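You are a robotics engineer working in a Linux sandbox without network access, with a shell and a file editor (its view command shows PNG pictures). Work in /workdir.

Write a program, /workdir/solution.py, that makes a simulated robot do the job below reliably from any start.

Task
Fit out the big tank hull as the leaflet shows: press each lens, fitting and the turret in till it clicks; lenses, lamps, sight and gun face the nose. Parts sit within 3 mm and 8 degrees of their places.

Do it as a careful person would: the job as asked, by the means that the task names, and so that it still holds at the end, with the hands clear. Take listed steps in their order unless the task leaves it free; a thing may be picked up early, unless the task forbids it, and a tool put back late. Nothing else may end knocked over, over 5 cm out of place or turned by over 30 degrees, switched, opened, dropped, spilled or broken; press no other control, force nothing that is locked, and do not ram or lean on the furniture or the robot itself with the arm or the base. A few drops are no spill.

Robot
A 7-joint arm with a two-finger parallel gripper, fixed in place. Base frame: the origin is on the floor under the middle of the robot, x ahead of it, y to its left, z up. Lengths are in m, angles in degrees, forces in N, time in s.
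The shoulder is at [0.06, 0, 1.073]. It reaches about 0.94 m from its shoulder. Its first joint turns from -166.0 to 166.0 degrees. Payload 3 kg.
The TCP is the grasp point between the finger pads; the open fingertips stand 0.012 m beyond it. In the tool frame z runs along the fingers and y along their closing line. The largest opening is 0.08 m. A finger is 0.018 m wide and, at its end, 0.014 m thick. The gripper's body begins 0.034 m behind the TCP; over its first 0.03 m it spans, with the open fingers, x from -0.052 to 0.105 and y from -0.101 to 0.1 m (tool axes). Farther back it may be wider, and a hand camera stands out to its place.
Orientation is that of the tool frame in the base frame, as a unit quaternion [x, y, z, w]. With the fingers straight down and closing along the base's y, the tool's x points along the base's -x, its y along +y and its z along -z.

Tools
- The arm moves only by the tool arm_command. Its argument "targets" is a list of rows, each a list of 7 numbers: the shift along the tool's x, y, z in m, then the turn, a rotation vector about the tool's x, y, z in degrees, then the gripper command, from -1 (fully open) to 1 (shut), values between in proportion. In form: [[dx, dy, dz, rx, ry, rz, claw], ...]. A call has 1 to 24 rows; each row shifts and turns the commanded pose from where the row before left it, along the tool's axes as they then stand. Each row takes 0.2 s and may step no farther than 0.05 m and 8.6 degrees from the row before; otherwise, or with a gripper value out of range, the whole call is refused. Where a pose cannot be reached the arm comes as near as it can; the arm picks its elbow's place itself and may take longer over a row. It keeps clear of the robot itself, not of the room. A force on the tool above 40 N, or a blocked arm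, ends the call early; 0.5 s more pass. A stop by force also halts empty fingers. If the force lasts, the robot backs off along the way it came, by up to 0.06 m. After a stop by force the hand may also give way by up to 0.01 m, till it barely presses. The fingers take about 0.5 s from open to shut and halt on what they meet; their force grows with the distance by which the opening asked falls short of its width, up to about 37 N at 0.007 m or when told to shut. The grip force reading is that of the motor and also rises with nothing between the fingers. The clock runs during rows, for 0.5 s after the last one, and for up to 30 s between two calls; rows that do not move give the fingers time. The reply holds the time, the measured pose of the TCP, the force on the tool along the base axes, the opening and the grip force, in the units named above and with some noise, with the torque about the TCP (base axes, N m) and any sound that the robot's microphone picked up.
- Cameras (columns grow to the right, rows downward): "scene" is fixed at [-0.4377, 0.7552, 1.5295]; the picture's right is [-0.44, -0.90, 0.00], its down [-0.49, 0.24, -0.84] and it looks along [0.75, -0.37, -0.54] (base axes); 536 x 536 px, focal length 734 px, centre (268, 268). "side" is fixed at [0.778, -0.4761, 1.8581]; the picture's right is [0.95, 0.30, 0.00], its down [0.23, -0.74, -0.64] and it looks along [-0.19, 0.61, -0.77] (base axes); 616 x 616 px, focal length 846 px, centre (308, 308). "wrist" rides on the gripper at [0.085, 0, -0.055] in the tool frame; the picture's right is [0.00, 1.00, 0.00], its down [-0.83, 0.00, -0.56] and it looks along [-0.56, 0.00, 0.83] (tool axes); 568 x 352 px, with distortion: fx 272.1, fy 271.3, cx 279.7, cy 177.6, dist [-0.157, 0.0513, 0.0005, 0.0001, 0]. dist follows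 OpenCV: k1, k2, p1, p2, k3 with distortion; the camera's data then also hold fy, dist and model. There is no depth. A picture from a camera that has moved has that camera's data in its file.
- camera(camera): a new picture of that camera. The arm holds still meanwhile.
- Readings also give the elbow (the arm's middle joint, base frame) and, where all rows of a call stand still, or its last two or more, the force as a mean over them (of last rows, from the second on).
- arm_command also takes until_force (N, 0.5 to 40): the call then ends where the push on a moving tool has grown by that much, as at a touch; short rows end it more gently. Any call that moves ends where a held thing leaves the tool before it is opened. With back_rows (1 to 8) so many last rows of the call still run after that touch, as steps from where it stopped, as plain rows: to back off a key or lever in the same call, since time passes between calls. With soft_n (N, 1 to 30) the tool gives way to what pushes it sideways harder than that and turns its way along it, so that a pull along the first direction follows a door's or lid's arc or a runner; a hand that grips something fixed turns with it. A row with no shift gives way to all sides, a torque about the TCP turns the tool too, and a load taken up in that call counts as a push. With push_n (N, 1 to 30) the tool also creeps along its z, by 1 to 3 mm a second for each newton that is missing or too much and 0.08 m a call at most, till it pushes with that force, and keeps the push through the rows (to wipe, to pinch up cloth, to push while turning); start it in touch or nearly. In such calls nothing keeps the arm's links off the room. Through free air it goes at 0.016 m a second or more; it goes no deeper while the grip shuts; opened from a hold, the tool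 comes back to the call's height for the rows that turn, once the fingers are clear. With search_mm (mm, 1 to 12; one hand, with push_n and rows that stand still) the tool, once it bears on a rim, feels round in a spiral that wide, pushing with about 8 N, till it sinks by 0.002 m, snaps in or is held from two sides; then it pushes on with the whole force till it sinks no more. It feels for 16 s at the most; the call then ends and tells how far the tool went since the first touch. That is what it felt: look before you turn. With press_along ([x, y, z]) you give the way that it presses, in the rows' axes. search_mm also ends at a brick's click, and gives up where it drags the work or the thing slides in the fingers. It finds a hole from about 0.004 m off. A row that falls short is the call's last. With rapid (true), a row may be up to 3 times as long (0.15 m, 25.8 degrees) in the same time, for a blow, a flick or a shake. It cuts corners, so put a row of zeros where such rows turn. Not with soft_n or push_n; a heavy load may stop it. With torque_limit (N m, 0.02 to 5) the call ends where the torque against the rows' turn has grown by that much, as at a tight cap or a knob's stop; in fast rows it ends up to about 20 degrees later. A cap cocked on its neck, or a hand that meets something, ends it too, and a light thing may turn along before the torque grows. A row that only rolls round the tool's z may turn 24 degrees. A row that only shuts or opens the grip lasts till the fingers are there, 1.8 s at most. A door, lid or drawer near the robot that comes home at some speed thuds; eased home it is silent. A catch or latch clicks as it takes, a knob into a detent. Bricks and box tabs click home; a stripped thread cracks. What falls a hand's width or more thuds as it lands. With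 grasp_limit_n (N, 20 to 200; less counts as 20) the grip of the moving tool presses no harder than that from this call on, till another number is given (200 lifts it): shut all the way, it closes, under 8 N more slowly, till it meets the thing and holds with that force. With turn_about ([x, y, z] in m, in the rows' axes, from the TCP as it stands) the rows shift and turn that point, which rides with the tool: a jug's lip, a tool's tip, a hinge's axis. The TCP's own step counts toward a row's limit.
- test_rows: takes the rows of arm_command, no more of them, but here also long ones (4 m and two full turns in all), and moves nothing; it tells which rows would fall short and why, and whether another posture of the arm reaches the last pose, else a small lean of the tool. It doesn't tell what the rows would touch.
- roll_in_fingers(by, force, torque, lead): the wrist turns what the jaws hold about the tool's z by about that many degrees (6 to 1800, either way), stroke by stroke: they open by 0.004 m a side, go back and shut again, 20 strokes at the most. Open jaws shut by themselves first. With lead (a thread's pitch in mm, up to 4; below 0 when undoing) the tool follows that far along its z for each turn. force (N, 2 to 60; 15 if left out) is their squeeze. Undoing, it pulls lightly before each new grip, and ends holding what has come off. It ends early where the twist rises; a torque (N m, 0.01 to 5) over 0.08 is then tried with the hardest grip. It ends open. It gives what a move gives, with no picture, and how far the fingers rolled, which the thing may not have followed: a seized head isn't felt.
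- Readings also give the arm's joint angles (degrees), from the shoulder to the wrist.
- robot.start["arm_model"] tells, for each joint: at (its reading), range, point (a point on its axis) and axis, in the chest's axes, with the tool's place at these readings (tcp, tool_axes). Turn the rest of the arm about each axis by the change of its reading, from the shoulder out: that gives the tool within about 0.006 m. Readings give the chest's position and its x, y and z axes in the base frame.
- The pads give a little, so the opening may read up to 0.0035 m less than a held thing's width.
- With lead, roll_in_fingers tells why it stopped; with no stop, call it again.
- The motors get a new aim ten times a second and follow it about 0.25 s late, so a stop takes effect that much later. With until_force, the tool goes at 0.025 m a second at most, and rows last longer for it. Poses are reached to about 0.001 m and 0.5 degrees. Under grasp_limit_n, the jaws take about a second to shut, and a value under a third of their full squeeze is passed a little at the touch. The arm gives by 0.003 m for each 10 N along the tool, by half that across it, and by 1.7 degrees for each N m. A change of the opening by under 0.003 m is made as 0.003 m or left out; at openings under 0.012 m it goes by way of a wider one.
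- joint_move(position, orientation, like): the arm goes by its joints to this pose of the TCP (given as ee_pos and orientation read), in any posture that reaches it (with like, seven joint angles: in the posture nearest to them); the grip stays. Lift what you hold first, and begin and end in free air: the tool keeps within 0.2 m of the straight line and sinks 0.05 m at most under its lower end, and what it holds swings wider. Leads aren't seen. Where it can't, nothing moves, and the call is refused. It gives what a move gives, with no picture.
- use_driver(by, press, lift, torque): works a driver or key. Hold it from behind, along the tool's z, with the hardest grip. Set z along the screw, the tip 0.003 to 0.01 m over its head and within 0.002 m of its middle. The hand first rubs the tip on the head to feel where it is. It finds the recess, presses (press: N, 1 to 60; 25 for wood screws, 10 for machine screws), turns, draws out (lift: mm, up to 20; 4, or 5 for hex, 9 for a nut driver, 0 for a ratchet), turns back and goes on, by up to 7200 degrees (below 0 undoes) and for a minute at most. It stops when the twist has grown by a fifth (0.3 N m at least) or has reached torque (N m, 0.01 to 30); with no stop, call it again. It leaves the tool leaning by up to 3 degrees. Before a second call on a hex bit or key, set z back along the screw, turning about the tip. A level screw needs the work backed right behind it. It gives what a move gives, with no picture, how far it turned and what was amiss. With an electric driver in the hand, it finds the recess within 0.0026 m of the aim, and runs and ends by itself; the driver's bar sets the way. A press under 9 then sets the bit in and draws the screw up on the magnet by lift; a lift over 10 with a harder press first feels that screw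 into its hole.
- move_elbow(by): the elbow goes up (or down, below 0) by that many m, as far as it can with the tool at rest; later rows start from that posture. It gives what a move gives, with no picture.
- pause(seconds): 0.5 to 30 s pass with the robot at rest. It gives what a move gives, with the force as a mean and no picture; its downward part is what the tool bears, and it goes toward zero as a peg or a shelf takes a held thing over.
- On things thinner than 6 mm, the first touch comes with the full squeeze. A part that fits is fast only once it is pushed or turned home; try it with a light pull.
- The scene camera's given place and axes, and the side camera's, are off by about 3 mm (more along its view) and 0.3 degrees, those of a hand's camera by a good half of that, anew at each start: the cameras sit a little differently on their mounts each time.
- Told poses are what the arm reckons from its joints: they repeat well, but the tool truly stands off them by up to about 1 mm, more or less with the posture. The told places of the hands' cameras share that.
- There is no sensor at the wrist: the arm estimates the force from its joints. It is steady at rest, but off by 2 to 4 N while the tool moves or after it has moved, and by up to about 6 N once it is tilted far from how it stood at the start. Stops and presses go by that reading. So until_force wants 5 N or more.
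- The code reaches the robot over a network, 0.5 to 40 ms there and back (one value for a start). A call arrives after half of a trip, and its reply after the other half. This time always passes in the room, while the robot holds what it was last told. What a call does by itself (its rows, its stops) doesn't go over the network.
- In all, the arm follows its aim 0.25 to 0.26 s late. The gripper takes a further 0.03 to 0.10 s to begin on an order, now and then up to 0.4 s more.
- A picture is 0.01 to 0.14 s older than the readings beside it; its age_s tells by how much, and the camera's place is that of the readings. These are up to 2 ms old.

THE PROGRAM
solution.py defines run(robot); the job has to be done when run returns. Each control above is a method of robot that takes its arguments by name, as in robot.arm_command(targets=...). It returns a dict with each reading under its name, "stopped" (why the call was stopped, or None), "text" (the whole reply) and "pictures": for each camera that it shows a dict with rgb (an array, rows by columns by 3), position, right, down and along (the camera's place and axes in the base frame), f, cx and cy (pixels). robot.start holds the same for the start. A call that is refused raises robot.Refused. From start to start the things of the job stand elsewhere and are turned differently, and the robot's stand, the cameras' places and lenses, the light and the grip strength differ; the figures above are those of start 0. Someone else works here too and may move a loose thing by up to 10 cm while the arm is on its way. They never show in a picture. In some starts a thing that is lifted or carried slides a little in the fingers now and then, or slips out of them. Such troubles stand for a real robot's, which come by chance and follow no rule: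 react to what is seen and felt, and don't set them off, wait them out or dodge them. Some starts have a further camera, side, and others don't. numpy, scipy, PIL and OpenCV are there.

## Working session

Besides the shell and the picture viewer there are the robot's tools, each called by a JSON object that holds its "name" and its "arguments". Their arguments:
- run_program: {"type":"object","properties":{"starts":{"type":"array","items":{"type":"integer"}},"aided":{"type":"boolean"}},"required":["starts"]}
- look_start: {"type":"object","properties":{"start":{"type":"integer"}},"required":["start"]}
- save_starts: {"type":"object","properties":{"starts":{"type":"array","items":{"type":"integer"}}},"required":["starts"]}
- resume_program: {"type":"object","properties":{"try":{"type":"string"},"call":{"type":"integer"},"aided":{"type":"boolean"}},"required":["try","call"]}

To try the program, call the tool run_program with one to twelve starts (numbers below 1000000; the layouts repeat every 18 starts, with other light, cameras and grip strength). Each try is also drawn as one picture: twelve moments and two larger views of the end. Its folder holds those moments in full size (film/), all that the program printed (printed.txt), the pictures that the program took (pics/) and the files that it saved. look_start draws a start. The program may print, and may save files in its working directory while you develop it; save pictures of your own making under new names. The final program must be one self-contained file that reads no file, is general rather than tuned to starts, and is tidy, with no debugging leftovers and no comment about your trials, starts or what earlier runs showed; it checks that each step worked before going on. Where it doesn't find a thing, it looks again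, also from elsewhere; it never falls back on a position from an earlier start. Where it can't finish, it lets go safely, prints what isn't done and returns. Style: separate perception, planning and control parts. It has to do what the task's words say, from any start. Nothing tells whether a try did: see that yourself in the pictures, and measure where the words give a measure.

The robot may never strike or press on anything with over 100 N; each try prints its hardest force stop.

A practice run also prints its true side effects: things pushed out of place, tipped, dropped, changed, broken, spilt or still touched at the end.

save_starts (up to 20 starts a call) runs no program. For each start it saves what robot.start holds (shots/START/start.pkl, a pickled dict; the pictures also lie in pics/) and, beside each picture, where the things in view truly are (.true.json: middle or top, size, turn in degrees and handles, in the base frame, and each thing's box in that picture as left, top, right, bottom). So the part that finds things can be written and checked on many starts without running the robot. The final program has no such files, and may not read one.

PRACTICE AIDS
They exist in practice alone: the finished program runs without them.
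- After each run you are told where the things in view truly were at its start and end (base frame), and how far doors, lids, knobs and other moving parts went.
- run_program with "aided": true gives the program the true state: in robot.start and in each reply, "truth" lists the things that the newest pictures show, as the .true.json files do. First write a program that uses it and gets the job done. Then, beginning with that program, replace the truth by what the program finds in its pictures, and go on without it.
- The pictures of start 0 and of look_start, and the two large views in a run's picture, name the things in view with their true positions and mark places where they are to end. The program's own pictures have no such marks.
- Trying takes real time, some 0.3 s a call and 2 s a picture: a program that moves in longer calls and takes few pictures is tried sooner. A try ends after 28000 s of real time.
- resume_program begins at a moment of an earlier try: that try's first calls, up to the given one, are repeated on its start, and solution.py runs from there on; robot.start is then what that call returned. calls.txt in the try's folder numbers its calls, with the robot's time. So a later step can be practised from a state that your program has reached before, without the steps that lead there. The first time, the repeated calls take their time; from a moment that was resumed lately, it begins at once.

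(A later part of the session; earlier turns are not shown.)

```bash
cd /workdir && cat src/50_plan.py
```

```text
# ======================================================================== planning

class Reach:
    """What the arm can reach with its elbow up, from the lengths of its links."""

    def __init__(self, start):
        model = start["arm_model"]
        points, tcp = np.array(model["point"]), np.array(model["tcp"])
        self.shoulder = points[0] + start["chest position"]
        self.upper_arm = np.linalg.norm(points[3] - points[0])
        self.forearm = np.linalg.norm(points[5] - points[3])
        self.hand = float((tcp - points[5]) @ model["axis"][6])
        self.offset = float(np.linalg.norm(np.cross(tcp - points[5], model["axis"][6])))
        self.roll_range = model["range"][6]

    def bearing(self, point):
        return heading(point - self.shoulder)

    def radius(self, point):
        return float(np.linalg.norm((point - self.shoulder)[:2]))

    def roll(self, tool):
        """The angle of the last joint at this tool pose."""
        middle = np.mean(self.roll_range)
        return wrap(self.bearing(tool[:3, 3]) - tool_yaw(tool) - middle) + middle

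    def posture(self, tool):
        """How much of the arm's length is to spare, and the angle between forearm and fingers."""
        along = tool[:3, 2]
        wrist = tool[:3, 3] - self.hand * along - self.shoulder
        wrist -= self.offset * unit(wrist - (wrist @ along) * along)
        span = np.linalg.norm(wrist)
        cosine = (self.forearm ** 2 + span ** 2 - self.upper_arm ** 2) / (2 * self.forearm * span)
        forearm = turn(unit(np.cross(Z, wrist)), np.degrees(np.arccos(np.clip(cosine, -1, 1)))) @ unit(wrist)
        outward = np.sign(np.cross(along, forearm) @ np.cross(wrist, Z))
        return self.upper_arm + self.forearm - span, outward * np.degrees(np.arccos(np.clip(forearm @ along, -1, 1)))


def tool_yaw(tool):
    """Where the hand camera would look, were the tool set upright by the shortest way."""
    x, y = tool[:3, 0], tool[:3, 1]
    return heading([y[1] - x[0], -y[0] - x[1]])


def sweep(reach, start, goal):
    """Poses between start and goal, on an arc round the shoulder, turning the way that the last joint allows."""
    swing = wrap(reach.bearing(goal[:3, 3]) - reach.bearing(start[:3, 3]))
    twist = swing + reach.roll(start) - reach.roll(goal)
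    foot = make_pose(reach.shoulder)

    def swung(pose, about_shoulder, about_itself):
        place = apply(foot @ make_pose(rotation=turn(Z, about_shoulder)) @ inverse(foot), pose[:3, 3])
        return make_pose(place, turn(Z, about_itself) @ pose[:3, :3])

    unswung = swung(goal, -swing, -twist)
    count = int(np.ceil(max(abs(twist) / 7.5, difference(start, goal)[0] / 0.04, 1)))
    return [swung(between(start, unswung, i / count), swing * i / count, twist * i / count) for i in range(1, count)]


def box_surface(x, y, z, step):
    """Points (m) on the faces of a box given in mm."""
    ticks = [np.linspace(a, b, max(2, int(abs(b - a) / step) + 2)) for a, b in (x, y, z)]
    points = np.stack(np.meshgrid(*ticks), axis=-1).reshape(-1, 3)
    return points[np.any((points == points.min(axis=0)) | (points == points.max(axis=0)), axis=1)] * MM


FINGERTIP = 12 * MM
FINGER = np.concatenate([box_surface((-9, 9), (0, 14), (-6, 12), 4), box_surface((-10, 10), (0, 20), (-14, -6), 7),
                         box_surface((-11, 11), (0, 27), (-34, -14), 7)])
HAND = np.concatenate([box_surface((-19, 19), (-100, 100), (-35, -34), 7), box_surface((-26, 26), (-101, 101), (-56, -55), 12),
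                       box_surface((-32, 32), (-101, 101), (-100, -80), 30),
                       box_surface((-52, -28), (-20, 20), (-90, -45), 12), box_surface((72, 105), (-17, 17), (-90, -50), 12),
                       box_surface((80, 96), (-17, 17), (-46, -45), 8), box_surface((-50, 50), (-50, 50), (-300, -100), 100)])


def finger_points(opening):
    one = FINGER + Y * opening / 2
    return np.concatenate([one, one * [1, -1, 1]])


def outer_points(part):
    return np.concatenate([apply(pose, box_surface(*zip(low / MM, high / MM), 8)) for pose, low, high in part.boxes()])


def floor_under(part):
    place = [*part.middle[:2], part.body[:, 2].min()]
    return make_pose(place), np.array([-0.1, -0.1, -0.02]), np.array([0.1, 0.1, 0.0])


@dataclass(eq=False)
class Hold:
    """A way to pinch a part."""
    axis: np.ndarray        # the level line along which the fingers close
    width: float
    aim: np.ndarray         # the tool's z passes through this point
    tip: float              # height of the fingertips
    price: float = 0.0
    leans: tuple = (0, 7, 14, 20, 26, 31)
    rolls: bool = False     # the part is round between the fingers, so the hand leans toward either finger
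    presses: bool = True    # the part can be pressed home in this hold
    slack: float = 0.0      # by how much the width may differ, as the part gives way to the fingers

    def placed(self, pose):
        return replace(self, axis=pose[:3, :3] @ self.axis, aim=apply(pose, self.aim), tip=pose[2, 3] + self.tip)

    def tools(self):
        """The tool's poses, each with its lean."""
        for flip, lean in itertools.product((0, 180), sorted({*self.leans, *np.negative(self.leans)})):
            yaw = heading(self.axis) + 90 + flip
            if self.rolls:
                rotation = pointing_down(yaw) @ turn(X, lean)
                back = self.tip + FINGERTIP - self.aim[2]
            else:
                rotation = pointing_down(yaw, lean)
                back = (self.tip - (FINGER @ rotation[2]).min() - self.aim[2]) / -rotation[2, 2]
            yield make_pose(self.aim - back * rotation[:, 2], rotation), abs(lean)


def make_hold(axis, width, aim, tip, **options):
    return Hold(axis, width * MM, np.array(aim, float) * MM, tip * MM, **options)


def block_holds(name):
    """Across the block, low or higher up, and lengthwise; a sloping face leaves only a low hold for carrying."""
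    width, length, _ = KINDS[name].size / MM
    lengthwise = (make_hold(Y, length, (0, 0, 17), 2.0, price=6.0, presses=False) if KINDS[name].mark
                  else make_hold(Y, length, (0, 0, 17), 6.2))
    return [make_hold(X, width, (0, 0, 17), 6.2), make_hold(X, width, (0, 0, 18), 7.8, price=9.0), lengthwise]


HOLDS = {name: block_holds(name) for name in ("lens", "lamp", "locker", "grille", "sight")}
HOLDS["drum"] = [make_hold(X, 30.4, (0, 0, 18), 10.0), make_hold(X, 30.4, (0, 0, 19), 12.5, price=5.0),
                 make_hold(Y, 16.9, (0, 0, 12.7), 8.7, price=4.0, leans=(0, 5, 10, 14), rolls=True)]
HOLDS["turret"] = [make_hold(X, 54.3, (0, 0, 40), 27.8, leans=(0, 7)),
                   make_hold(X, 54.5, (0, 0, 38), 25.6, leans=(14, 20, 26, 31)),
                   make_hold(X, 2 * GUN_RADIUS, (0, -58, GUN_HEIGHT), 17.0, presses=False)]
HOLDS["cupola"] = [make_hold(turn(Z, angle) @ X, 19.0, (0, 0, 14), 2.8) for angle in (0, 45, 90, 135)]


def usual_holds(part):
    return [hold.placed(part.pose) for hold in HOLDS[part.kind.name]]


def makeshift_holds(part, skews=(0, 15, -15, 30, -30), offsets=(0, 6, -6), leans=(0, 14, 26, 35)):
    """Holds for carrying a small part that has fallen or is hemmed in: also askew and off its middle."""
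    body, holds = part.body, []
    foot, height = body[:, 2].min(), np.ptp(body[:, 2])
    axes = [axis for axis in part.pose[:3, :3].T if abs(axis[2]) < 0.6 and len(part.kind.solids) == 1]
    tips = {2 * MM, max(2 * MM, height - 11 * MM), height - 6 * MM}
    for axis, skew, offset, tip in itertools.product(axes, skews, offsets, sorted(tips)):
        line = turn(Z, heading(axis) + skew) @ X
        width = np.ptp(body @ line)
        aim = np.array([*part.middle[:2], foot + tip + 11 * MM]) + offset * MM * np.cross(Z, line)
        price = 20 + 0.6 * abs(skew) + 2 * abs(offset) + 30 * abs(axis[2]) + 8 * (tip > height - 7 * MM)
        holds.append(Hold(line, width, aim, foot + tip, price, leans, presses=False,
                          slack=width - np.ptp(body @ axis) + 1.5 * MM))
    return holds


@dataclass(eq=False)
class Grasp:
    hold: Hold
    tool: np.ndarray        # the tool's pose in the part's frame
    opening: float          # that of the fingers before they shut
    cost: float


@dataclass(eq=False)
class Transfer:
    """How a part is taken and where it is brought."""
    part: Thing
    grasp: Grasp
    goal: np.ndarray
    turn: np.ndarray        # which of its like poses the part takes at the goal
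    leaving: float          # the opening for letting go
    cost: float


@dataclass(eq=False)
class Load:
    """A part in the fingers."""
    part: Thing             # with the pose from which it was taken
    grasp: Grasp
    held: np.ndarray        # its pose in the tool frame
    width: float
    picture: Picture = None     # how it looked when freshly gripped

    def corners(self):
        return apply(self.held, self.part.kind.corners)

    def tool_for(self, pose):
        return pose @ inverse(self.held)


def cheapest(options):
    return min((option for option in options if option), key=lambda option: option.cost, default=None)


class Planner:
    def __init__(self, reach, bench):
        self.reach, self.bench = reach, bench

    def past_back(self, tool):
        return self.bench.floor.past_back(apply(tool, HAND)) if self.bench.floor else -1.0

    def strain(self, tool):
        """A price for the pose: nearness to the arm's limits and to the leaflet. Infinite if out of reach."""
        spare, bend = self.reach.posture(tool)
        roll, (least, most) = self.reach.roll(tool), self.reach.roll_range
        roll_spare = min(roll - least, most - roll)
        if spare < 6 * MM or bend < 0 or roll_spare < 12:
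            return np.inf
        return (0.8 * max(0.0, 25 - spare / MM) + 0.4 * max(0.0, 28 - bend) + 0.2 * max(0.0, 35 - roll_spare)
                + 0.5 * max(0.0, self.past_back(tool) / MM + 5))

    def pulled_in(self, tool, past_back=0.0):
        """The pose, brought toward the robot till it is in easy reach and clear of the leaflet."""
        inward = unit((self.reach.shoulder - tool[:3, 3]) * [1, 1, 0])
        for _ in range(60):
            if self.reach.posture(tool)[0] > 8 * MM and self.past_back(tool) <= past_back:
                break
            tool = shifted(tool, 5 * MM * inward)
        return tool

    def lifted(self, tool, load=None):
        """The pose, raised till hand and load pass over everything on the bench."""
        points = np.concatenate([finger_points(0.06), HAND] + ([load.corners()] if load else []))
        top = self.bench.top() if self.bench.hull else USUAL_MAT_HEIGHT + 0.2
        return shifted(tool, Z * max(0.0, top + 0.012 - apply(tool, points)[:, 2].min()))

    def route(self, start, goal, load=None):
        """Poses that lead up, across and down to the goal."""
        up, over = self.lifted(start, load), self.lifted(goal, load)
        allowed = max(0.0, self.past_back(up), self.past_back(over))
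        return [up] + [self.pulled_in(self.lifted(pose, load), allowed) for pose in sweep(self.reach, up, over)] + [over, goal]

    def view(self, target, height, swivel=0.0):
        """A tool pose from which the hand camera, this high over the mat, looks at the target."""
        floor = self.bench.floor
        yaw = swivel + (heading(floor.outward) if floor else self.reach.bearing(target))
        eye = np.array([*target[:2], self.bench.level]) + height * (Z - 0.42 * turn(Z, yaw) @ X)
        rotation = pointing_down(yaw)
        return self.pulled_in(make_pose(eye - rotation @ CAMERA_MOUNT[:3, 3], rotation), -0.01)

    def swivels(self, part, height):
        """Three sides from which to look at the part, those that show most of it."""
        def hidden(swivel):
            tool = self.view(part.middle, height, swivel)
            share = self.bench.share_hidden(part, apply(tool, CAMERA_MOUNT[:3, 3]))
            return share + 0.001 * abs(swivel % 80) + 2.0 * np.isinf(self.strain(tool))
        return sorted(sorted((0, 80, -80, 40, -40, 120, -120), key=hidden)[:3])

    def search_views(self, near):
        """Targets, heights and swivels of views that cover the mat, those near this place first."""
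        floor, hull = self.bench.floor, self.bench.hull
        across = np.cross(Z, floor.outward)
        spots = [hull.place + a * across + b * floor.outward for a in np.arange(-0.36, 0.37, 0.18) for b in (-0.12, 0.0, 0.12)]
        spots.sort(key=lambda spot: np.linalg.norm(spot - near))
        return [(near, 0.22, 0.0)] + [(spot, 0.19, swivel) for swivel in (0.0, -70.0, 70.0) for spot in spots]

    def crowding(self, tool, obstacles):
        """A price for the nearness of the hand's body to the floor and the obstacles. Infinite if it may touch."""
        hand = apply(tool, HAND)
        hand = hand[hand[:, 2] < self.bench.level + 0.11]
        if not len(hand):
            return 0.0
        room = min(gap(hand, obstacles, 4 * MM), hand[:, 2].min() - self.bench.level - 0.01)
        return np.inf if room < 1.5 * MM else 100.0 * (room < 4 * MM)

    def price(self, tool, obstacles):
        price = self.strain(tool) + 0.02 * abs(self.reach.roll(tool))
        return price + self.crowding(tool, obstacles) if np.isfinite(price) else price

    @staticmethod
    def free_opening(tool, width, plays, margin, obstacles):
        """The widest opening, with one of these plays a side, at which the fingers keep the margin; or None."""
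        for opening in (min(width + 2 * play * MM, 0.08) for play in plays):
            fingers = apply(tool, np.concatenate([finger_points(width), finger_points(opening)]))
            if gap(fingers, obstacles, margin) >= margin:
                return opening
        return None

    def has_room(self, tool, opening, part):
        """Whether the hand, round the part, keeps clear of everything else."""
        points = np.concatenate([finger_points(opening), HAND])
        return gap(apply(tool, points), self.bench.obstacles(but=part), MM) > 0.0

    def leaving_opening(self, tool, load):
        """The opening with which to let go of a load that has been set down."""
        width = max(load.width, load.grasp.hold.width)
        return self.free_opening(tool, width, (8, 5, 3), 1.5 * MM, self.bench.obstacles(but=load.part)) or width + 3 * MM

    def grasps(self, part, holds):
        """The grasps by which the hand can get at the part, the cheapest first."""
        obstacles, grasps = self.bench.obstacles(but=part) + [floor_under(part)], []
        for hold in holds:
            for tool, lean in hold.tools():
                failures = sum(abs(tool[:3, 1] @ failed[:3, 1]) > 0.98 and difference(tool, failed)[0] < 0.01
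                               for failed in part.failed_grasps)
                cost = hold.price + 0.35 * lean + 40 * failures + self.price(tool, obstacles)
                if np.isinf(cost):
                    continue
                opening = self.free_opening(tool, hold.width, (8, 5, 3), 1.5 * MM, obstacles)
                if not opening and hold.slack:
                    opening, cost = self.free_opening(tool, hold.width, (3, 2), 0.3 * MM, obstacles), cost + 50
                if opening:
                    grasps.append(Grasp(hold, inverse(part.pose) @ tool, opening, cost))
        return sorted(grasps, key=lambda grasp: grasp.cost)

    def transfer(self, part, grasps, goal, turns=(0,)):
        """The cheapest way to bring the part to the goal in one of these grasps, or None."""
        obstacles = self.bench.obstacles(but=part)
        options = [(grasp.cost + self.price(goal @ turned @ grasp.tool, obstacles), grasp, turned)
                   for grasp in grasps for turned in (make_pose(rotation=turn(Z, angle)) for angle in turns)]
        for cost, grasp, turned in sorted((option for option in options if np.isfinite(option[0])), key=lambda option: option[0]):
            tool, width = goal @ turned @ grasp.tool, grasp.hold.width
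            narrow = self.free_opening(shifted(tool, 1.5 * MM * Z), width, (1.5,), 0.2 * MM, obstacles)
            if narrow:
                wide = self.free_opening(tool, width, (4,), 2 * MM, obstacles)
                return Transfer(part, grasp, goal, turned, wide or narrow, cost)
        return None

    def fitting(self, part, slot):
        """The way to press the part into the slot straight from where it stands, or None."""
        if not self.bench.stands_ready(part):
            return None
        grasps = self.grasps(part, [hold for hold in usual_holds(part) if hold.presses])
        return self.transfer(part, grasps, self.bench.seat(slot), part.kind.turns[::1 + len(part.kind.turns) // 12])

    def tipping(self, part):
        """The way to tip a part that lies on the floor onto its foot, or a quarter turn nearer to that; or None."""
        if is_upright(part.pose) or self.bench.on_hull(part.middle):
            return None
        up, options = part.pose[:3, 2], []
        holds = [hold for hold in makeshift_holds(part, (0,), (0,), (26, 31, 36, 42)) if abs(hold.axis @ up) < 0.5]
        grasps = self.grasps(part, holds)
        for twist in (0, 45, -45, 90, -90) if grasps else ():
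            for place in itertools.islice(self.free_places(part, twist), 1):
                for grasp, short in itertools.product(grasps, (0, 10, 20)):
                    line = (place @ grasp.tool)[:3, 1]
                    angle = np.degrees(np.arctan2(np.cross(place[:3, 2], Z) @ line, place[2, 2]))
                    angle = np.sign(angle) * (min(abs(angle), 90) - short)
                    tipped = Thing(part.kind, make_pose(rotation=turn(line, angle) @ place[:3, :3]))
                    tool, floor = tipped.pose @ grasp.tool, Thing(part.kind, place).body[:, 2].min()
                    lowest = min(tipped.body[:, 2].min(), apply(tool, FINGER)[:, 2].min() - 4.5 * MM)
                    if tool[2, 2] < -np.cos(np.radians(45)):
                        goal = shifted(tipped.pose, [*(apply(place, part.kind.centre) - tipped.middle)[:2], floor - lowest])
                        price = 0.7 * short + 0.05 * abs(twist) + (tipped.body[:, 2].min() - lowest) / MM
                        options.append(self.transfer(part, [replace(grasp, cost=grasp.cost + price)], goal))
        return cheapest(options)

    def free_places(self, part, twist):
        """Poses of the part, turned by the twist, on free flat floor in easy reach, the nearest first."""
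        obstacles = self.bench.obstacles(but=part)
        turned = Thing(part.kind, make_pose(rotation=turn(Z, twist) @ part.pose[:3, :3]))
        turned.pose = shifted(turned.pose, -turned.body[:, 2].min() * Z)
        body, points = turned.body, outer_points(turned)

        def price(place):
            radius = self.reach.radius(place)
            return np.linalg.norm(place - part.place) + 3 * max(0.0, radius - 0.77, 0.52 - radius)

        for place in sorted(level_grid(part.place, 0.24, 0.02, self.bench.level).reshape(-1, 3), key=price):
            height = self.bench.floor.flat_height(place + body[body[:, 2] < 5 * MM])
            if height is not None:
                place = place + height * Z
                if gap(place + body, obstacles, 0.022) > 0.022 and gap(place + points, obstacles, 6 * MM) > 6 * MM:
                    yield shifted(turned.pose, place)

    def relocation(self, part, later_cost, twists):
        """The cheapest way to set the part down at a free place, or None. later_cost prices the part as it is there."""
        for holds in (usual_holds(part) if is_upright(part.pose) else [], makeshift_holds(part)):
            grasps, options = self.grasps(part, holds)[:60], []
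            for twist in twists if grasps else ():
                for pose in itertools.islice(self.free_places(part, twist), 0, 48, 2):
                    transfer = self.transfer(part, grasps, pose)
                    if transfer:
                        with self.bench.supposing(part, pose):
                            transfer.cost += later_cost() + 0.05 * abs(twist)
                        if np.isfinite(transfer.cost):
                            options.append(transfer)
                            break
            if options:
                return cheapest(options)
        return None

    def staging(self, part, slot):
        """The way to bring the part to a place where its next step can be taken, or None."""
        def later_cost():
            step = self.fitting(part, slot) or self.tipping(part)
            return step.cost if step else np.inf
        if self.bench.on_hull(part.middle):
            return self.relocation(part, lambda: 0.0, (0, 45, -45))
        return self.relocation(part, later_cost, (0, 45, -45) if is_upright(part.pose) else (0, 45, -45, 90, -90))

    def clearing(self, part):
        """The way to move the nearest of the part's neighbours away from it, or None."""
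        def distance(other):
            return gap(outer_points(other), part.boxes())
        for other in sorted((other for other in self.bench.loose if other is not part), key=distance):
            if distance(other) < 0.035:
                transfer = self.relocation(other, lambda: 0.0 if distance(other) > 0.04 else np.inf, (0, 45, -45))
                if transfer:
                    return transfer
        return None

    def thumb(self, slot):
        """The tool's pose with the shut fingertips on top of the part in this slot, or None."""
        seat = self.bench.seat(slot)
        top = apply(seat, slot.kind.crown)
        obstacles = [box for box in self.bench.obstacles() if gap(top[None], [box]) > 4 * MM]
        options = []
        for yaw, lean in itertools.product(heading(seat[:3, 1]) + np.arange(0, 360, 90), (0, 8, 16)):
            rotation = pointing_down(yaw, lean)
            tool = make_pose(top - rotation @ [9 * MM * (lean > 0), 0.0, FINGERTIP], rotation)
            if self.free_opening(tool, 0.0, (0,), 0.5 * MM, obstacles) is not None:
                options.append((self.price(tool, obstacles) + lean, tool))
        cost, tool = min(options, key=lambda option: option[0], default=(np.inf, None))
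        return tool if np.isfinite(cost) else None
```

```bash
cd /workdir && cat src/10_geometry.py src/60_arm.py src/30_kit.py
```

```text
"""Fit out the big model tank: lenses, lamps, lockers, grilles, drums, turret, cupola, sight.

Parts of this file: geometry, the kit's dimensions, perception, planning, control, the job.
Lengths are in m and angles in degrees. A pose is a 4 x 4 matrix.
"""
import itertools
from contextlib import contextmanager
from dataclasses import dataclass, field, replace

import cv2
import numpy as np
from scipy.spatial.transform import Rotation

MM = 0.001
X, Y, Z = np.eye(3)


# ======================================================================== geometry

def turn(axis, degrees):
    return Rotation.from_rotvec(np.asarray(axis, float) * degrees, degrees=True).as_matrix()


def turn_vector(rotation):
    return Rotation.from_matrix(rotation).as_rotvec(degrees=True)


def make_pose(place=(0, 0, 0), rotation=None):
    pose = np.eye(4)
    pose[:3, 3] = place
    if rotation is not None:
        pose[:3, :3] = rotation
    return pose


def inverse(pose):
    return make_pose(-pose[:3, :3].T @ pose[:3, 3], pose[:3, :3].T)


def apply(pose, points):
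    return np.asarray(points, float) @ pose[:3, :3].T + pose[:3, 3]


def shifted(pose, shift):
    return make_pose(pose[:3, 3] + shift, pose[:3, :3])


def unit(vector):
    vector = np.asarray(vector, float)
    return vector / np.maximum(np.linalg.norm(vector, axis=-1, keepdims=True), 1e-12)


def heading(vector):
    return float(np.degrees(np.arctan2(vector[1], vector[0])))


def wrap(degrees):
    return (degrees + 180.0) % 360.0 - 180.0


def difference(a, b):
    """Distance and angle between two poses."""
    return (float(np.linalg.norm(a[:3, 3] - b[:3, 3])),
            float(np.linalg.norm(turn_vector(a[:3, :3].T @ b[:3, :3]))))


def is_upright(pose):
    return pose[2, 2] > 0.98


def between(a, b, share):
    rotation = a[:3, :3] @ turn(turn_vector(a[:3, :3].T @ b[:3, :3]), share)
    return make_pose(a[:3, 3] + share * (b[:3, 3] - a[:3, 3]), rotation)


def pointing_down(yaw, lean=0.0):
    """Tool axes: fingers down, the hand camera looking toward yaw, the fingertips leant that way."""
    return turn(Z, yaw) @ turn(Y, -lean) @ np.diag([-1.0, 1.0, -1.0])



# ======================================================================== control

class Setback(Exception):
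    """A step did not go as planned."""


class Arm:
    """The robot's arm, gripper, microphone and cameras."""

    ROW_SHIFT, ROW_TURN, ROWS = 0.045, 8.0, 24
    PRESS_STEP, PRESS_LIMIT = 1.6 * MM, 30.0
    YIELD = 0.1 * MM        # sideways step for each newton of side force while pressing

    def __init__(self, robot):
        self.robot = robot
        self.reach = Reach(robot.start)
        self.snapped, self.pops = False, []
        self._read(robot.start)
        self.want_opening(self.opening)
        self.mount = locate_hand_camera(robot.start["pictures"]["wrist"], self.opening)

    def _read(self, reply):
        self.tool = make_pose(reply["ee_pos"], Rotation.from_quat(reply["orientation"]).as_matrix())
        self.force = np.array(reply["contact_force"], float)
        self.opening = float(reply["opening"])
        self.stopped = reply.get("stopped")
        heard = str(reply.get("heard") or "")
        self.snapped |= "snap" in heard
        if "pop" in heard:
            self.pops.append(self.tool[:3, 3])
        self.joints = np.array(reply["joint angles"]); (self.stopped or reply.get("heard")) and log("  !", self.stopped, reply.get("heard"))

    def _run(self, rows, **options):
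        for first in range(0, len(rows), self.ROWS):
            targets = [[*map(float, row), self.claw] for row in rows[first:first + self.ROWS]]
            try:
                self._read(self.robot.arm_command(targets=targets, **options))
            except self.robot.Refused as refusal:
                raise Setback(f"a move was refused: {refusal}") from None
            if self.stopped:
                return False
        return True

    def heard_snap(self):
        """Whether a part has snapped home since the last asking."""
        heard, self.snapped = self.snapped, False
        return heard

    def heard_pops(self):
        """Where the TCP was whenever a part has popped out since the last asking."""
        places, self.pops = self.pops, []
        return places

    def want_opening(self, opening):
        """The opening for the moves to come."""
        self.claw = float(np.clip(1.0 - opening / 0.04, -1.0, 1.0))

    def set_opening(self, opening):
        self.want_opening(opening)
        self._run([np.zeros(6)])

    def follow(self, poses, step=ROW_SHIFT, **options):
        """Go through the poses on straight lines; tells whether the arm got through without a stop."""
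        rows, last = [], self.tool
        for goal in poses:
            distance, angle = difference(last, goal)
            count = int(np.ceil(max(distance / step, angle / self.ROW_TURN) - 1e-6))
            points = [last] + [between(last, goal, (i + 1) / count) for i in range(count)]
            changes = [inverse(a) @ b for a, b in zip(points, points[1:])]
            rows += [[*change[:3, 3], *turn_vector(change[:3, :3])] for change in changes]
            last = goal
        return self._run(rows, **options)

    def move(self, *poses, step=ROW_SHIFT):
        if not self.follow(poses, step):
            raise Setback(f"a move was stopped: {self.stopped}")

    def settle_at(self, goal):
        """Take out what is left of the way to a goal that the tool is near."""
        if difference(self.tool, goal)[0] > 0.4 * MM:
            self.move(goal)

    def feel_toward(self, goal, force):
        """Go to the goal slowly and end at a touch of this force; tells whether there was none."""
        return self.follow([goal], 4 * MM, until_force=force)

    def nudge(self, shift):
        return self._run([[*(shift @ self.tool[:3, :3]), 0.0, 0.0, 0.0]])

    def press(self, travel, past_click=False):
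        """Push down step by step, giving way sideways, till a click or the limit, and ease off."""
        start, rest = self.tool[:3, 3], self.force
        asked, load = np.zeros(3), np.zeros(3)
        self.heard_snap()
        while (past_click or not self.snapped) and np.linalg.norm(load) < self.PRESS_LIMIT and start[2] - self.tool[2, 3] < travel:
            step = self.YIELD * load * [1, 1, 0] * (load[2] > 3.0) - self.PRESS_STEP * Z
            if not self.nudge(step):
                return
            asked, load = asked + step, self.force - rest
            log("    p", asked * 1e3, (self.tool[:3, 3] - start) * 1e3, load, self.opening * 1e3)
        sprung = asked - (self.tool[:3, 3] - start)
        self.nudge(-sprung * max(0.0, 1.0 - 0.7 * MM / max(-sprung[2], 0.1 * MM)))
        log("    eased", (self.tool[:3, 3] - start) * 1e3, self.force - rest)

    def look(self):
        data = self.robot.camera(camera="wrist")["pictures"]["wrist"]
        return Picture(data, self.tool @ self.mount, self.tool, self.opening)

    def fixed_views(self):
        names = [name for name in self.robot.start["pictures"] if name != "wrist"]
        return [Picture(self.robot.camera(camera=name)["pictures"][name]) for name in names]

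# ======================================================================== the hand and the kit (figures in mm)

CAMERA_TILT = np.radians(34.2)
CAMERA_MOUNT = make_pose([0.085, 0.0, -0.055], np.array([
    [0.0, 1.0, 0.0],
    [-np.cos(CAMERA_TILT), 0.0, -np.sin(CAMERA_TILT)],
    [-np.sin(CAMERA_TILT), 0.0, np.cos(CAMERA_TILT)]]).T)


def finger_boxes(opening):
    """Boxes (low, high) in the tool frame that enclose the fingers."""
    boxes = []
    for side in (1, -1):
        for inner, outer, top, bottom, half in ((0, 13, -5.5, 10, 9.7), (7, 20, -14, -5, 10), (12, 27, -36, -14, 11)):
            y = sorted(side * (opening / 2 + d * MM) for d in (inner, outer))
            boxes.append((np.array([-half * MM, y[0], top * MM]), np.array([half * MM, y[1], bottom * MM])))
    return boxes


def pad_edges(opening):
    """The outline of the black pads as the hand camera sees it, in the tool frame."""
    near, far, top, tip, thick = 11.17, -7.74, -6.1, 7.5, 8.0
    edges = Edges()
    for side in (1, -1):
        def point(x, depth, z):
            return np.array([x * MM, side * (opening / 2 + depth * MM), z * MM])
        edges.add(point(near, thick, top), point(near, thick, tip), (X, X), side * Y, piece=3 * MM, trim=1.5 * MM)
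        edges.add(point(near, thick, top), point(far, thick, top), (-Z, -Z), side * Y, piece=3 * MM, trim=1.5 * MM)
        edges.add(point(near, 2, tip), point(near, thick, tip), (X, X), Z, piece=2 * MM)
        edges.add(point(far, 2, top), point(far, thick, top), (-Z, -Z), -X, piece=2 * MM)
    return edges


def locate_hand_camera(data, opening):
    """The hand camera's true pose in the tool frame, from where it sees the finger pads."""
    pads, to_camera = pad_edges(opening), inverse(CAMERA_MOUNT)
    seen = Edges().join(pads, to_camera)
    fit = fit_edges([Picture(data, np.eye(4))], seen, np.eye(4), [MM, MM, 2 * MM, 0.17, 0.17, 0.17])
    return CAMERA_MOUNT @ inverse(fit.pose)


def add_rim(edges, middle, size):
    """The chamfered rim of a socket for a foot of this size; middle is level with the rim's top."""
    inner = np.asarray(size, float) / 2 + 0.65
    for half, drop, inward in ((inner + 1.95, 0.0, 1), (inner, 1.65, -1)):
        for out, along, far, long in ((X, Y, half[0], half[1]), (Y, X, half[1], half[0])):
            for side in (1, -1):
                centre = np.asarray(middle, float) + side * out * far - Z * drop
                face = Z if inward > 0 else Z - 1.65 * side * out
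                edges.add((centre - along * long) * MM, (centre + along * long) * MM, (face, face),
                          -inward * side * out, piece=4.5 * MM, trim=MM)


def add_prism(edges, profile, half_width, rounded=False):
    """A (y, z) profile, counter-clockwise, drawn out along x."""
    points = np.array([[0.0, y, z] for y, z in profile]) * MM
    normals = np.cross(np.roll(points, -1, axis=0) - points, X)
    reach = X * half_width * MM
    for i, (a, b) in enumerate(zip(points, np.roll(points, -1, axis=0))):
        edges.add(a - reach, a + reach, (normals[i - 1], normals[i]), outline=rounded, piece=3.5 * MM)
        for side in (1, -1):
            edges.add(a + side * reach, b + side * reach, (side * X, normals[i]), piece=3 * MM,
                      trim=0.0 if rounded else 0.7 * MM)
    return edges


def add_circle(edges, middle, radius, faces, step=15, bright=0):
    """A level circle; faces gives the two normals from the outward direction."""
    for angle in range(0, 360, step):
        a, out, b = (turn(Z, angle + share * step) @ X for share in (0, 0.5, 1))
        edges.add((middle + a * radius) * MM, (middle + b * radius) * MM, faces(out), bright * out,
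                  piece=1.0, trim=0.0)


def box_corners(x, y, z):
    return np.array(list(itertools.product(x, y, z)), float)


def circle(radius, count=24):
    angles = np.arange(count) * 2 * np.pi / count
    return radius * np.stack([np.cos(angles), np.sin(angles)], axis=1)


@dataclass(eq=False)
class Kind:
    """A kind of thing. Its frame: origin under the middle of its foot, z up, its face or nose toward -y."""
    name: str
    edges: Edges
    solids: list            # corners of its convex pieces, the main one first
    turns: tuple            # turns about z that leave it the same
    own: str                # materials that give it away
    maybe: str              # materials that it may also show, by shade or mirroring
    falls: tuple = ()       # the turns (axis, angle) that bring it into the other poses in which it may lie
    mark: tuple = None      # a material and the corners of its patch, counter-clockwise
    crown: np.ndarray = None                        # where fingertips can press on it
    details: Edges = field(default_factory=Edges)   # fine lines that tell its top from its foot

    def __post_init__(self):
        body = self.solids[0]
        self.corners = np.concatenate(self.solids)
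        self.size = np.ptp(body, axis=0)
        self.centre = body.min(axis=0) + self.size / 2
        self.grain = float(self.size.min()) / 12
        self.radius = float(np.linalg.norm(self.corners - self.centre, axis=1).max())
        self.rests = [np.eye(4)] + [make_pose(-(body @ turn(*fall)[2]).min() * Z, turn(*fall)) for fall in self.falls]
        if self.crown is None:
            self.crown = body[body[:, 2] > body[:, 2].max() - 0.1 * MM].mean(axis=0) * [0, 0.5, 1]

    def angle(self, a, b):
        """The angle between two poses of this kind, given its symmetry."""
        return min(difference(a @ make_pose(rotation=turn(Z, angle)), b)[1] for angle in self.turns)

    def mark_facing(self, pose, eye):
        """How squarely the mark faces the eye: 1 at best, 0 or less if it cannot be seen."""
        if not self.mark:
            return 0.0
        a, b, c = apply(pose, self.mark[1][:3])
        return float(unit(np.cross(b - a, c - b)) @ unit(eye - a))


def block_edges_and_corners(half_x, profile):
    edges = add_prism(Edges(), [(y, max(z, 1.0)) for y, z in profile], half_x)
    return edges, [np.array([(x, y, z) for x in (-half_x, half_x) for y, z in profile]) * MM]


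def striped_block_kind(name, half_x, half_y, height, own, maybe, stripes, width):
    """A block with stripes across its top at these y, and at their opposites."""
    details = Edges()
    for y in (side * (middle + edge * width / 2) for middle in stripes for side in (1, -1) for edge in (1, -1)):
        details.add(np.array([-5.5, y, height]) * MM, np.array([5.5, y, height]) * MM)
    shape = block_edges_and_corners(half_x, [(-half_y, 0), (half_y, 0), (half_y, height), (-half_y, height)])
    return Kind(name, *shape, (0, 180), own, maybe, ((Y, 90), (Y, 180), (X, 90)), details=details)


def sloped_block_kind(name, half_x, half_y, height, own, maybe, slope, face):
    """A block with a sloping face. slope: the height at which it begins and the y at which it ends."""
    upper, lower = np.array([0.0, slope[1], height]), np.array([0.0, -half_y, slope[0]])
    rise = unit(upper - lower)
    outline = circle(4.1, 12) if face == "yellow" else np.array([(-1, -1), (1, -1), (1, 1), (-1, 1)]) * [half_x - 0.8, 3.7]
    mark = (face, ((upper + lower) / 2 + outline @ np.stack([X, rise])) * MM)
    falls = ((Y, 90), (Y, -90), (X, -90), (X, 90), (X, 180 - heading(rise[1:])), (X, 180))
    shape = block_edges_and_corners(half_x, [(-half_y, 0), (half_y, 0), (half_y, height), upper[1:], lower[1:]])
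    return Kind(name, *shape, (0,), own, maybe, falls, mark)


def drum_kind():
    profile = circle(8.45) + [0, 12.7]
    edges = add_prism(Edges(), profile, 15.05, rounded=True)
    for side in (1, -1):
        face = side * Y - 0.3 * Z
        edges.add(np.array([-13, 7 * side, 1]) * MM, np.array([13, 7 * side, 1]) * MM, (face, face))
    corners = [(x, y, z) for x in (-15, 15) for y, z in profile] + list(box_corners((-13, 13), (-7, 7), (0,)))
    details = add_prism(Edges(), [(-7, 0), (7, 0), (7, 4), (-7, 4)], 13)
    details.faces[details.faces[..., 2] > 0.5] = 0.0
    return Kind("drum", edges, [np.array(corners) * MM], (0, 180), "red", "other shade", ((X, 82), (Y, 90)), details=details)


def cupola_kind():
    edges = Edges()
    add_circle(edges, Z * 0.3, 9.55, lambda out: (out, -Z))
    add_circle(edges, Z * 9.45, 9.55, lambda out: (out, out))
    add_circle(edges, Z * 11.55, 8.27, lambda out: (Z, Z))
    for angle in range(0, 360, 15):
        out = turn(Z, angle) @ X * 9.55
        edges.add(out * MM, (out + Z * 9.45) * MM, (turn(Z, 7.5) @ out, turn(Z, -7.5) @ out), outline=True)
    corners = [(x, y, z) for z, radius in ((0, 9.5), (9.5, 9.5), (11.5, 8.3)) for x, y in circle(radius)]
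    hole = Edges()
    add_circle(hole, np.zeros(3), 3.6, lambda out: (-Z, -Z), step=30, bright=1)
    return Kind("cupola", edges, [np.array(corners) * MM], tuple(range(0, 360, 15)), "olive", "mat dark shade other",
                ((X, 90), (X, 180)), details=hole)


SIGHT_SOCKET = (-11.05, -9.55, 40.1, (14, 16))      # x, y, height of the rim's top, size of the foot that it takes
CUPOLA_PEG = np.array([11.05, 14.55, 36.6])
GUN_HEIGHT, GUN_RADIUS, GUN_TIP = 26.8, 3.2, -141.5


def turret_kind():
    def ring(points, z):
        return np.array([(x, y, z) for x, y in points] + [(-x, y, z) for x, y in points[::-1]]) * MM
    roof = ring([(10.1, -29.1), (25.0, -14.4), (26.0, 13.6), (21.3, 41.2)], 36.6)
    skirt = ring([(10.2, -32.5), (26.9, -15.8), (28.2, 14.8), (23.6, 42.4)], 17.5)
    edges = Edges()
    for i in range(8):
        j = (i + 1) % 8
        wall = np.cross(skirt[j] - skirt[i], roof[i] - skirt[i])
        edges.add(roof[i], roof[j], (Z, wall))
        if i != 7:
            edges.add(skirt[i], skirt[j], (wall, wall))
    add_rim(edges, SIGHT_SOCKET[:3], SIGHT_SOCKET[3])
    mantlet = np.array([(8.05, -31.7, 32.2), (8.05, -38.75, 32.2), (-8.05, -38.75, 32.2), (-8.05, -31.7, 32.2)]) * MM
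    for a, b in zip(mantlet, mantlet[1:]):
        edges.add(a, b)
    for angle in range(0, 360, 20):
        out = turn(Y, angle) @ X
        for start, end in ((-43, -77), (-105, -135)):
            edges.add((out * GUN_RADIUS + [0, start, GUN_HEIGHT]) * MM, (out * GUN_RADIUS + [0, end, GUN_HEIGHT]) * MM,
                      (turn(Y, -10) @ out, turn(Y, 10) @ out), outline=True, piece=6 * MM)
    foot = np.array([(x, y, 0.0) for x, y in circle(25.0)]) * MM
    gun = np.array([(x, y, GUN_HEIGHT + z) for y in (-30, GUN_TIP) for x, z in circle(GUN_RADIUS + 0.3, 8)]) * MM
    return Kind("turret", edges, [np.concatenate([roof, skirt, foot]), gun], (0,), "tan", "white olive mat dark shade other",
                crown=np.array([-5.0, -6.0, SIGHT_SOCKET[2]]) * MM)


KINDS = {kind.name: kind for kind in (
    sloped_block_kind("lens", 8.0, 5.5, 14.0, "navy foil", "tray shade dark other", (6.5, -1.05), "foil"),
    sloped_block_kind("lamp", 7.0, 6.05, 15.2, "white yellow", "tray navy mat olive tan dark shade other", (6.4, -1.8), "yellow"),
    striped_block_kind("locker", 6.05, 18.1, 13.9, "olive", "mat dark shade other", (10.0,), 2.6),
    striped_block_kind("grille", 13.1, 16.1, 12.0, "dark shade", "white other", (1.8, 5.5, 9.25, 12.95), 1.5),
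    drum_kind(),
    turret_kind(),
    cupola_kind(),
    sloped_block_kind("sight", 7.05, 8.0, 15.0, "dark shade foil", "navy other", (7.2, -3.45), "foil"))}

# For each pair of the hull's sockets: x, y, height of the rim's top, size of the foot that it takes.
HULL_SOCKETS = {"lens": (26.0, -57.0, 55.6, (16, 11)),
                "lamp": (46.05, -85.05, 55.0, (14, 12.3)),
                "locker": (50.4, -0.95, 55.6, (12.2, 36.2)),
                "grille": (22.0, 59.05, 55.3, (26.1, 32.1)),
                "drum": (21.0, 104.05, 47.7, (26, 13.9))}
TURRET_HOLE = np.array([0.0, -8.6, 50.7])


def hull_kind():
    edges = Edges()
    for x, y, top, size in HULL_SOCKETS.values():
        for side in (1, -1):
            add_rim(edges, (side * x, y, top), size)
    add_circle(edges, TURRET_HOLE, 26.05, lambda out: (Z, Z), step=12, bright=1)
    profile = [(-85, 0), (-122, 26), (-94, 52), (114, 50), (118, 26), (85, 0)]
    corners = np.array([(x, y, z) for x in (-58, 58) for y, z in profile]) * MM
    hole = (TURRET_HOLE + np.pad(circle(26.0), ((0, 0), (0, 1)))) * MM
    return Kind("hull", edges, [corners], (0,), "tan", "white olive dark shade other red foil navy", mark=("dark", hole))


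HULL = hull_kind()
DECK_HEIGHT = 51 * MM


def rim_box(x, y, top, size):
    """The box (low, high) round a socket's rim."""
    half = np.array(size) / 2 + 2.6
    return np.array([*([x, y] - half), top - 12]) * MM, np.array([*([x, y] + half), top]) * MM


def hull_boxes():
    """Boxes (low, high) that enclose the bare hull."""
    boxes = [((-60, -122, 0), (60, -110, 40)), ((-60, -110, 0), (60, 82, 51)), ((-42, 82, 0), (42, 125, 43)),
             ((-60, 82, 0), (-42, 118, 51)), ((42, 82, 0), (60, 118, 51))]
    rims = [rim_box(side * x, y, top, size) for x, y, top, size in HULL_SOCKETS.values() for side in (1, -1)]
    return [(np.array(low) * MM, np.array(high) * MM) for low, high in boxes] + rims


@dataclass(eq=False)
class Slot:
    """A place for a part: its pose there in its carrier's frame, and how deep it goes in."""
    kind: Kind
    seat: np.ndarray
    depth: float
    carrier: "Slot" = None      # the turret's slot, or None for the hull itself
    filled: bool = False        # a part stands in it
    fast: bool = False          # and has clicked home
    thumbed: int = 0            # how often it was pressed after letting go


def leaflet_slots():
    """All places, in the order of the leaflet's steps."""
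    def slot(name, mouth, depth, carrier=None):
        return Slot(KINDS[name], make_pose((mouth - Z * depth) * MM), depth * MM, carrier)
    slots = [slot(name, np.array([side * x, y, top]), 3.3 if name == "drum" else 3.7)
             for name, (x, y, top, _) in HULL_SOCKETS.items() for side in (1, -1)]
    turret = slot("turret", TURRET_HOLE, 9.7)
    return slots + [turret, slot("cupola", CUPOLA_PEG + 7 * Z, 7.0, turret), slot("sight", SIGHT_SOCKET[:3], 3.7, turret)]
```

```bash
cd /workdir && grep -n -A14 "DROP grille" runs/023_start105/log.txt | cut -c1-220 | head -30; grep -n -B8 -A3 "was not where" runs/023_start105/log.txt | cut -c1-220 | head -40; grep -n -B8 -A3 "was not where" runs/023_start103/log.txt | cut -c1-220 | head -30; cat dl.py dev.py | head -80
```

```text
141:DROP grille 4 7
142-SETBACK the grille has moved in the fingers
143-LOST at [677.0 273.4 788.6]
144-  stock turret 0.71 drum 0.82 sight 0.70 +grille 0.82
145-  identify grille 0.81:0 0.74:0 0.79:180 0.65:180 0.64:180
146-INSPECT grille True 0.811 [672.9 269.1 747.9] [0.000 -0.000 1.000]
147-grille [672.9 269.1 741.9] (5, 0.0322, 7)
148-  stock drum 0.87 -grille 0.05
149-  close look 0.0548 5.01 2.88 [676.0 272.9 741.9] 136 [37.6 44.6 -18.2 93.6 25.7 49.4 47.2]
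150-SETBACK the grille was not where it had been
151-  stock turret 0.70 drum 0.81 sight 0.70 +grille 0.79
152-  identify grille 0.80:0 0.78:180 0.70:180 0.62:180 0.62:180
153-INSPECT grille True 0.798 [673.1 269.2 747.9] [-0.000 -0.000 1.000]
154-grille [673.1 269.2 741.9] (5, 0.0322, 7)
155-  stock drum 0.89 -grille 0.04
142-SETBACK the grille has moved in the fingers
143-LOST at [677.0 273.4 788.6]
144-  stock turret 0.71 drum 0.82 sight 0.70 +grille 0.82
145-  identify grille 0.81:0 0.74:0 0.79:180 0.65:180 0.64:180
146-INSPECT grille True 0.811 [672.9 269.1 747.9] [0.000 -0.000 1.000]
147-grille [672.9 269.1 741.9] (5, 0.0322, 7)
148-  stock drum 0.87 -grille 0.05
149-  close look 0.0548 5.01 2.88 [676.0 272.9 741.9] 136 [37.6 44.6 -18.2 93.6 25.7 49.4 47.2]
150:SETBACK the grille was not where it had been
151-  stock turret 0.70 drum 0.81 sight 0.70 +grille 0.79
152-  identify grille 0.80:0 0.78:180 0.70:180 0.62:180 0.62:180
153-INSPECT grille True 0.798 [673.1 269.2 747.9] [-0.000 -0.000 1.000]
154-grille [673.1 269.2 741.9] (5, 0.0322, 7)
155-  stock drum 0.89 -grille 0.04
156-  close look 0.0356 4.86 3.51 [675.9 273.2 741.9] 136 [38.2 44.8 -18.9 93.6 26.5 49.4 46.6]
157:SETBACK the grille was not where it had been
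158-  stock turret 0.68 drum 0.83 sight 0.70 +grille 0.80
159-  identify grille 0.78:0 0.70:0 0.70:180 0.62:180 0.57:180
160-INSPECT grille True 0.776 [673.0 268.7 748.8] [-0.000 0.000 1.000]
161-grille [673.0 268.7 742.8] (5, 0.0322, 7)
162-  stock drum 0.87 -grille 0.05
163-  close look 0.0458 5.07 2.74 [675.8 273.0 742.8] 136 [39.3 45.1 -20.2 93.5 27.5 49.8 46.4]
164:SETBACK the grille was not where it had been
165-  stock turret 0.72 drum 0.85 sight 0.73 +grille 0.85
166-  identify grille 0.74:0 0.70:180 0.61:180 0.60:180 0.59:180
167-INSPECT grille True 0.741 [673.1 268.7 749.0] [-0.000 -0.000 1.000]
168-grille [673.1 268.7 743.0] (5, 0.0322, 7)
169-  stock drum 0.88 -grille 0.04
170-  close look 0.0381 5.45 3.53 [674.6 273.9 743.0] 135 [39.6 45.1 -20.6 93.5 27.6 49.8 46.4]
171:SETBACK the grille was not where it had been
172-  stock turret 0.71 drum 0.81 sight 0.67 +grille 0.82
173-  identify grille 0.77:0 0.63:0 0.72:180 0.61:180 0.61:180
174-INSPECT grille True 0.772 [672.8 269.3 748.1] [0.000 -0.000 1.000]
175-grille [672.8 269.3 742.1] (5, 0.0322, 7)
176-  stock drum 0.85 -grille 0.05
177-  close look 0.0475 4.46 3.85 [676.1 272.4 742.1] 135 [40.3 45.4 -21.3 93.7 28.7 49.4 45.9]
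178:SETBACK the grille was not where it had been
179-  stock turret 0.75 drum 0.81 sight 0.71 +grille 0.85
180-  identify grille 0.80:0 0.73:180 0.62:180 0.58:180 0.58:180
181-INSPECT grille True 0.8 [673.1 269.0 748.2] [0.000 -0.000 1.000]
15-SETBACK the lens has moved in the fingers
16-LOST at [698.8 265.0 781.5]
17-  stock turret 0.69 locker 0.73 lamp 0.71 grille 0.80 +lens 0.62
18-  identify lens 0.56:0 0.25:90 0.27:180 0.26:121 0.24:90
19-INSPECT lens True 0.556 [712.3 298.3 747.9] [0.000 -0.000 1.000]
20-lens [712.3 298.3 740.9] (4, 0.016, 7)
21-  stock locker 0.58 drum 0.89 -lens 0.09
22-  close look 0.0917 0.713 1.33 [712.1 297.6 740.9] 32.7 [26.9 49.6 -5.2 82.7 14.7 49.4 72.4]
23:SETBACK the lens was not where it had been
24-  stock turret 0.74 drum 0.85 grille 0.83 locker 0.77 +lens 0.68
25-  identify lens 0.55:0 0.31:90 0.29:90 0.27:180 0.24:121
26-INSPECT lens True 0.545 [712.4 298.0 747.9] [-0.000 0.000 1.000]
27-lens [712.4 298.0 740.9] (4, 0.016, 7)
28-  stock drum 0.89 locker 0.59 -lens 0.08
29-  close look 0.0756 0.254 0.358 [712.3 297.8 740.9] 33.2 [26.8 49.6 -5.1 82.7 14.1 49.4 71.4]
30:SETBACK the lens was not where it had been
31-  stock turret 0.79 drum 0.89 grille 0.83 locker 0.72 +lens 0.65
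32-  identify lens 0.52:0 0.29:90 0.28:90 0.27:90 0.28:180
33-INSPECT lens True 0.523 [712.3 298.2 747.9] [-0.000 0.000 1.000]
34-lens [712.3 298.2 740.9] (4, 0.016, 7)
35-  stock drum 0.86 locker 0.59 -lens 0.06
36-  close look 0.0596 0.966 0.039 [712.4 297.3 740.9] 32.9 [26.8 50.0 -5.0 81.8 14.0 50.4 71.7]
37:SETBACK the lens was not where it had been
38-  stock turret 0.76 drum 0.87 grille 0.83 locker 0.75 +lens 0.67
39-  identify lens 0.53:0 0.28:90 0.26:90 0.25:90 0.26:180
40-INSPECT lens True 0.53 [712.2 298.2 747.9] [-0.000 0.000 1.000]
41-lens [712.2 298.2 740.9] (4, 0.016, 7)
42-  stock drum 0.87 locker 0.58 -lens 0.07
43-  close look 0.0672 3.27 0.18 [715.3 299.3 740.9] 31.8 [27.0 49.9 -5.3 82.1 14.0 50.1 72.4]
44:SETBACK the lens was not where it had been
from pfit import *
def loads(run,tags=None):
    for f in sorted(glob.glob('/workdir/runs/%s*/dump.pkl'%run)):
        s=int(f.split('start')[1].split('/')[0]);i=0
        with open(f,'rb') as o:
            while True:
                try: tag,rgb,v,kw=pickle.load(o)
                except EOFError: break
                p=Picture.__new__(Picture);p.__dict__.update(v);p.rgb=rgb.astype(np.float32)
                if tags is None or tag in tags: yield s,i,tag,p,kw
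                i+=1
import pickle,json,cv2,numpy as np
def load(s): return pickle.load(open(f'/workdir/shots/{s}/start.pkl','rb'))
def truth(s):
    names={}
    for c in ['scene','side','wrist']:
        try: T=json.load(open(f'/workdir/shots/{s}/pics/000_{c}.true.json'))['things']
        except FileNotFoundError: continue
        for x in T: names[(x['name'],tuple(x['centre']))]=x
    return list(names.values())
def pic(path):
    p=json.load(open(path.replace('.png','.json')))
    p={k:(np.array(v) if isinstance(v,list) else v) for k,v in p.items()}
    p['rgb']=cv2.imread(path)[...,::-1].copy(); return p
def proj(p,X):
    X=np.asarray(X,float)-p['position']
    x=X@p['right'];y=X@p['down'];z=X@p['along']
    x=x/z;y=y/z
    if 'dist' in p:
        k1,k2,p1,p2,k3=p['dist'];r2=x*x+y*y;g=1+k1*r2+k2*r2*r2+k3*r2**3
        x,y=x*g+2*p1*x*y+p2*(r2+2*x*x),y*g+p1*(r2+2*y*y)+2*p2*x*y
    return np.stack([p['f']*x+p['cx'],p.get('fy',p['f'])*y+p['cy']],-1)
def ray(p,uv):
    uv=np.asarray(uv,float)
    x=(uv[...,0]-p['cx'])/p['f'];y=(uv[...,1]-p['cy'])/p.get('fy',p['f'])
    if 'dist' in p:
        k1,k2,p1,p2,k3=p['dist'];x0,y0=x,y
        for _ in range(20):
            r2=x*x+y*y;g=1+k1*r2+k2*r2*r2+k3*r2**3
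            x,y=(x0-2*p1*x*y-p2*(r2+2*x*x))/g,(y0-p1*(r2+2*y*y)-2*p2*x*y)/g
    d=x[...,None]*p['right']+y[...,None]*p['down']+p['along']
    return d/np.linalg.norm(d,axis=-1,keepdims=True)
def tri(obs):
    A=np.zeros((3,3));b=np.zeros(3)
    for p,uv in obs:
        d=ray(p,uv);M=np.eye(3)-np.outer(d,d);A+=M;b+=M@p['position']
    return np.linalg.solve(A,b)
def onz(p,uv,z):
    d=ray(p,uv);return p['position']+d*((z-p['position'][2])/d[...,2])[...,None]
def save(name,rgb): cv2.imwrite('/workdir/v/'+name+'.png',np.ascontiguousarray(rgb[...,::-1]))
import glob
def wrists(run): return [pic(f) for f in sorted(glob.glob(f'/workdir/runs/{run}*/pics/*wrist.png'))]
def sheet(name,I,cols,k=1.0,labels=None):
    I=[cv2.resize(np.ascontiguousarray(i),None,fx=k,fy=k,interpolation=cv2.INTER_CUBIC) for i in I]
    h=max(i.shape[0] for i in I);w=max(i.shape[1] for i in I)
    I=[cv2.copyMakeBorder(i,0,h-i.shape[0],0,w-i.shape[1],cv2.BORDER_CONSTANT) for i in I]
    for n,i in enumerate(I): cv2.putText(i,str(n if labels is None else labels[n]),(3,16),0,0.55,(255,255,0),1,cv2.LINE_AA)
    while len(I)%cols: I.append(np.zeros_like(I[0]))
    save(name,np.vstack([np.hstack(I[r:r+cols]) for r in range(0,len(I),cols)]))
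```

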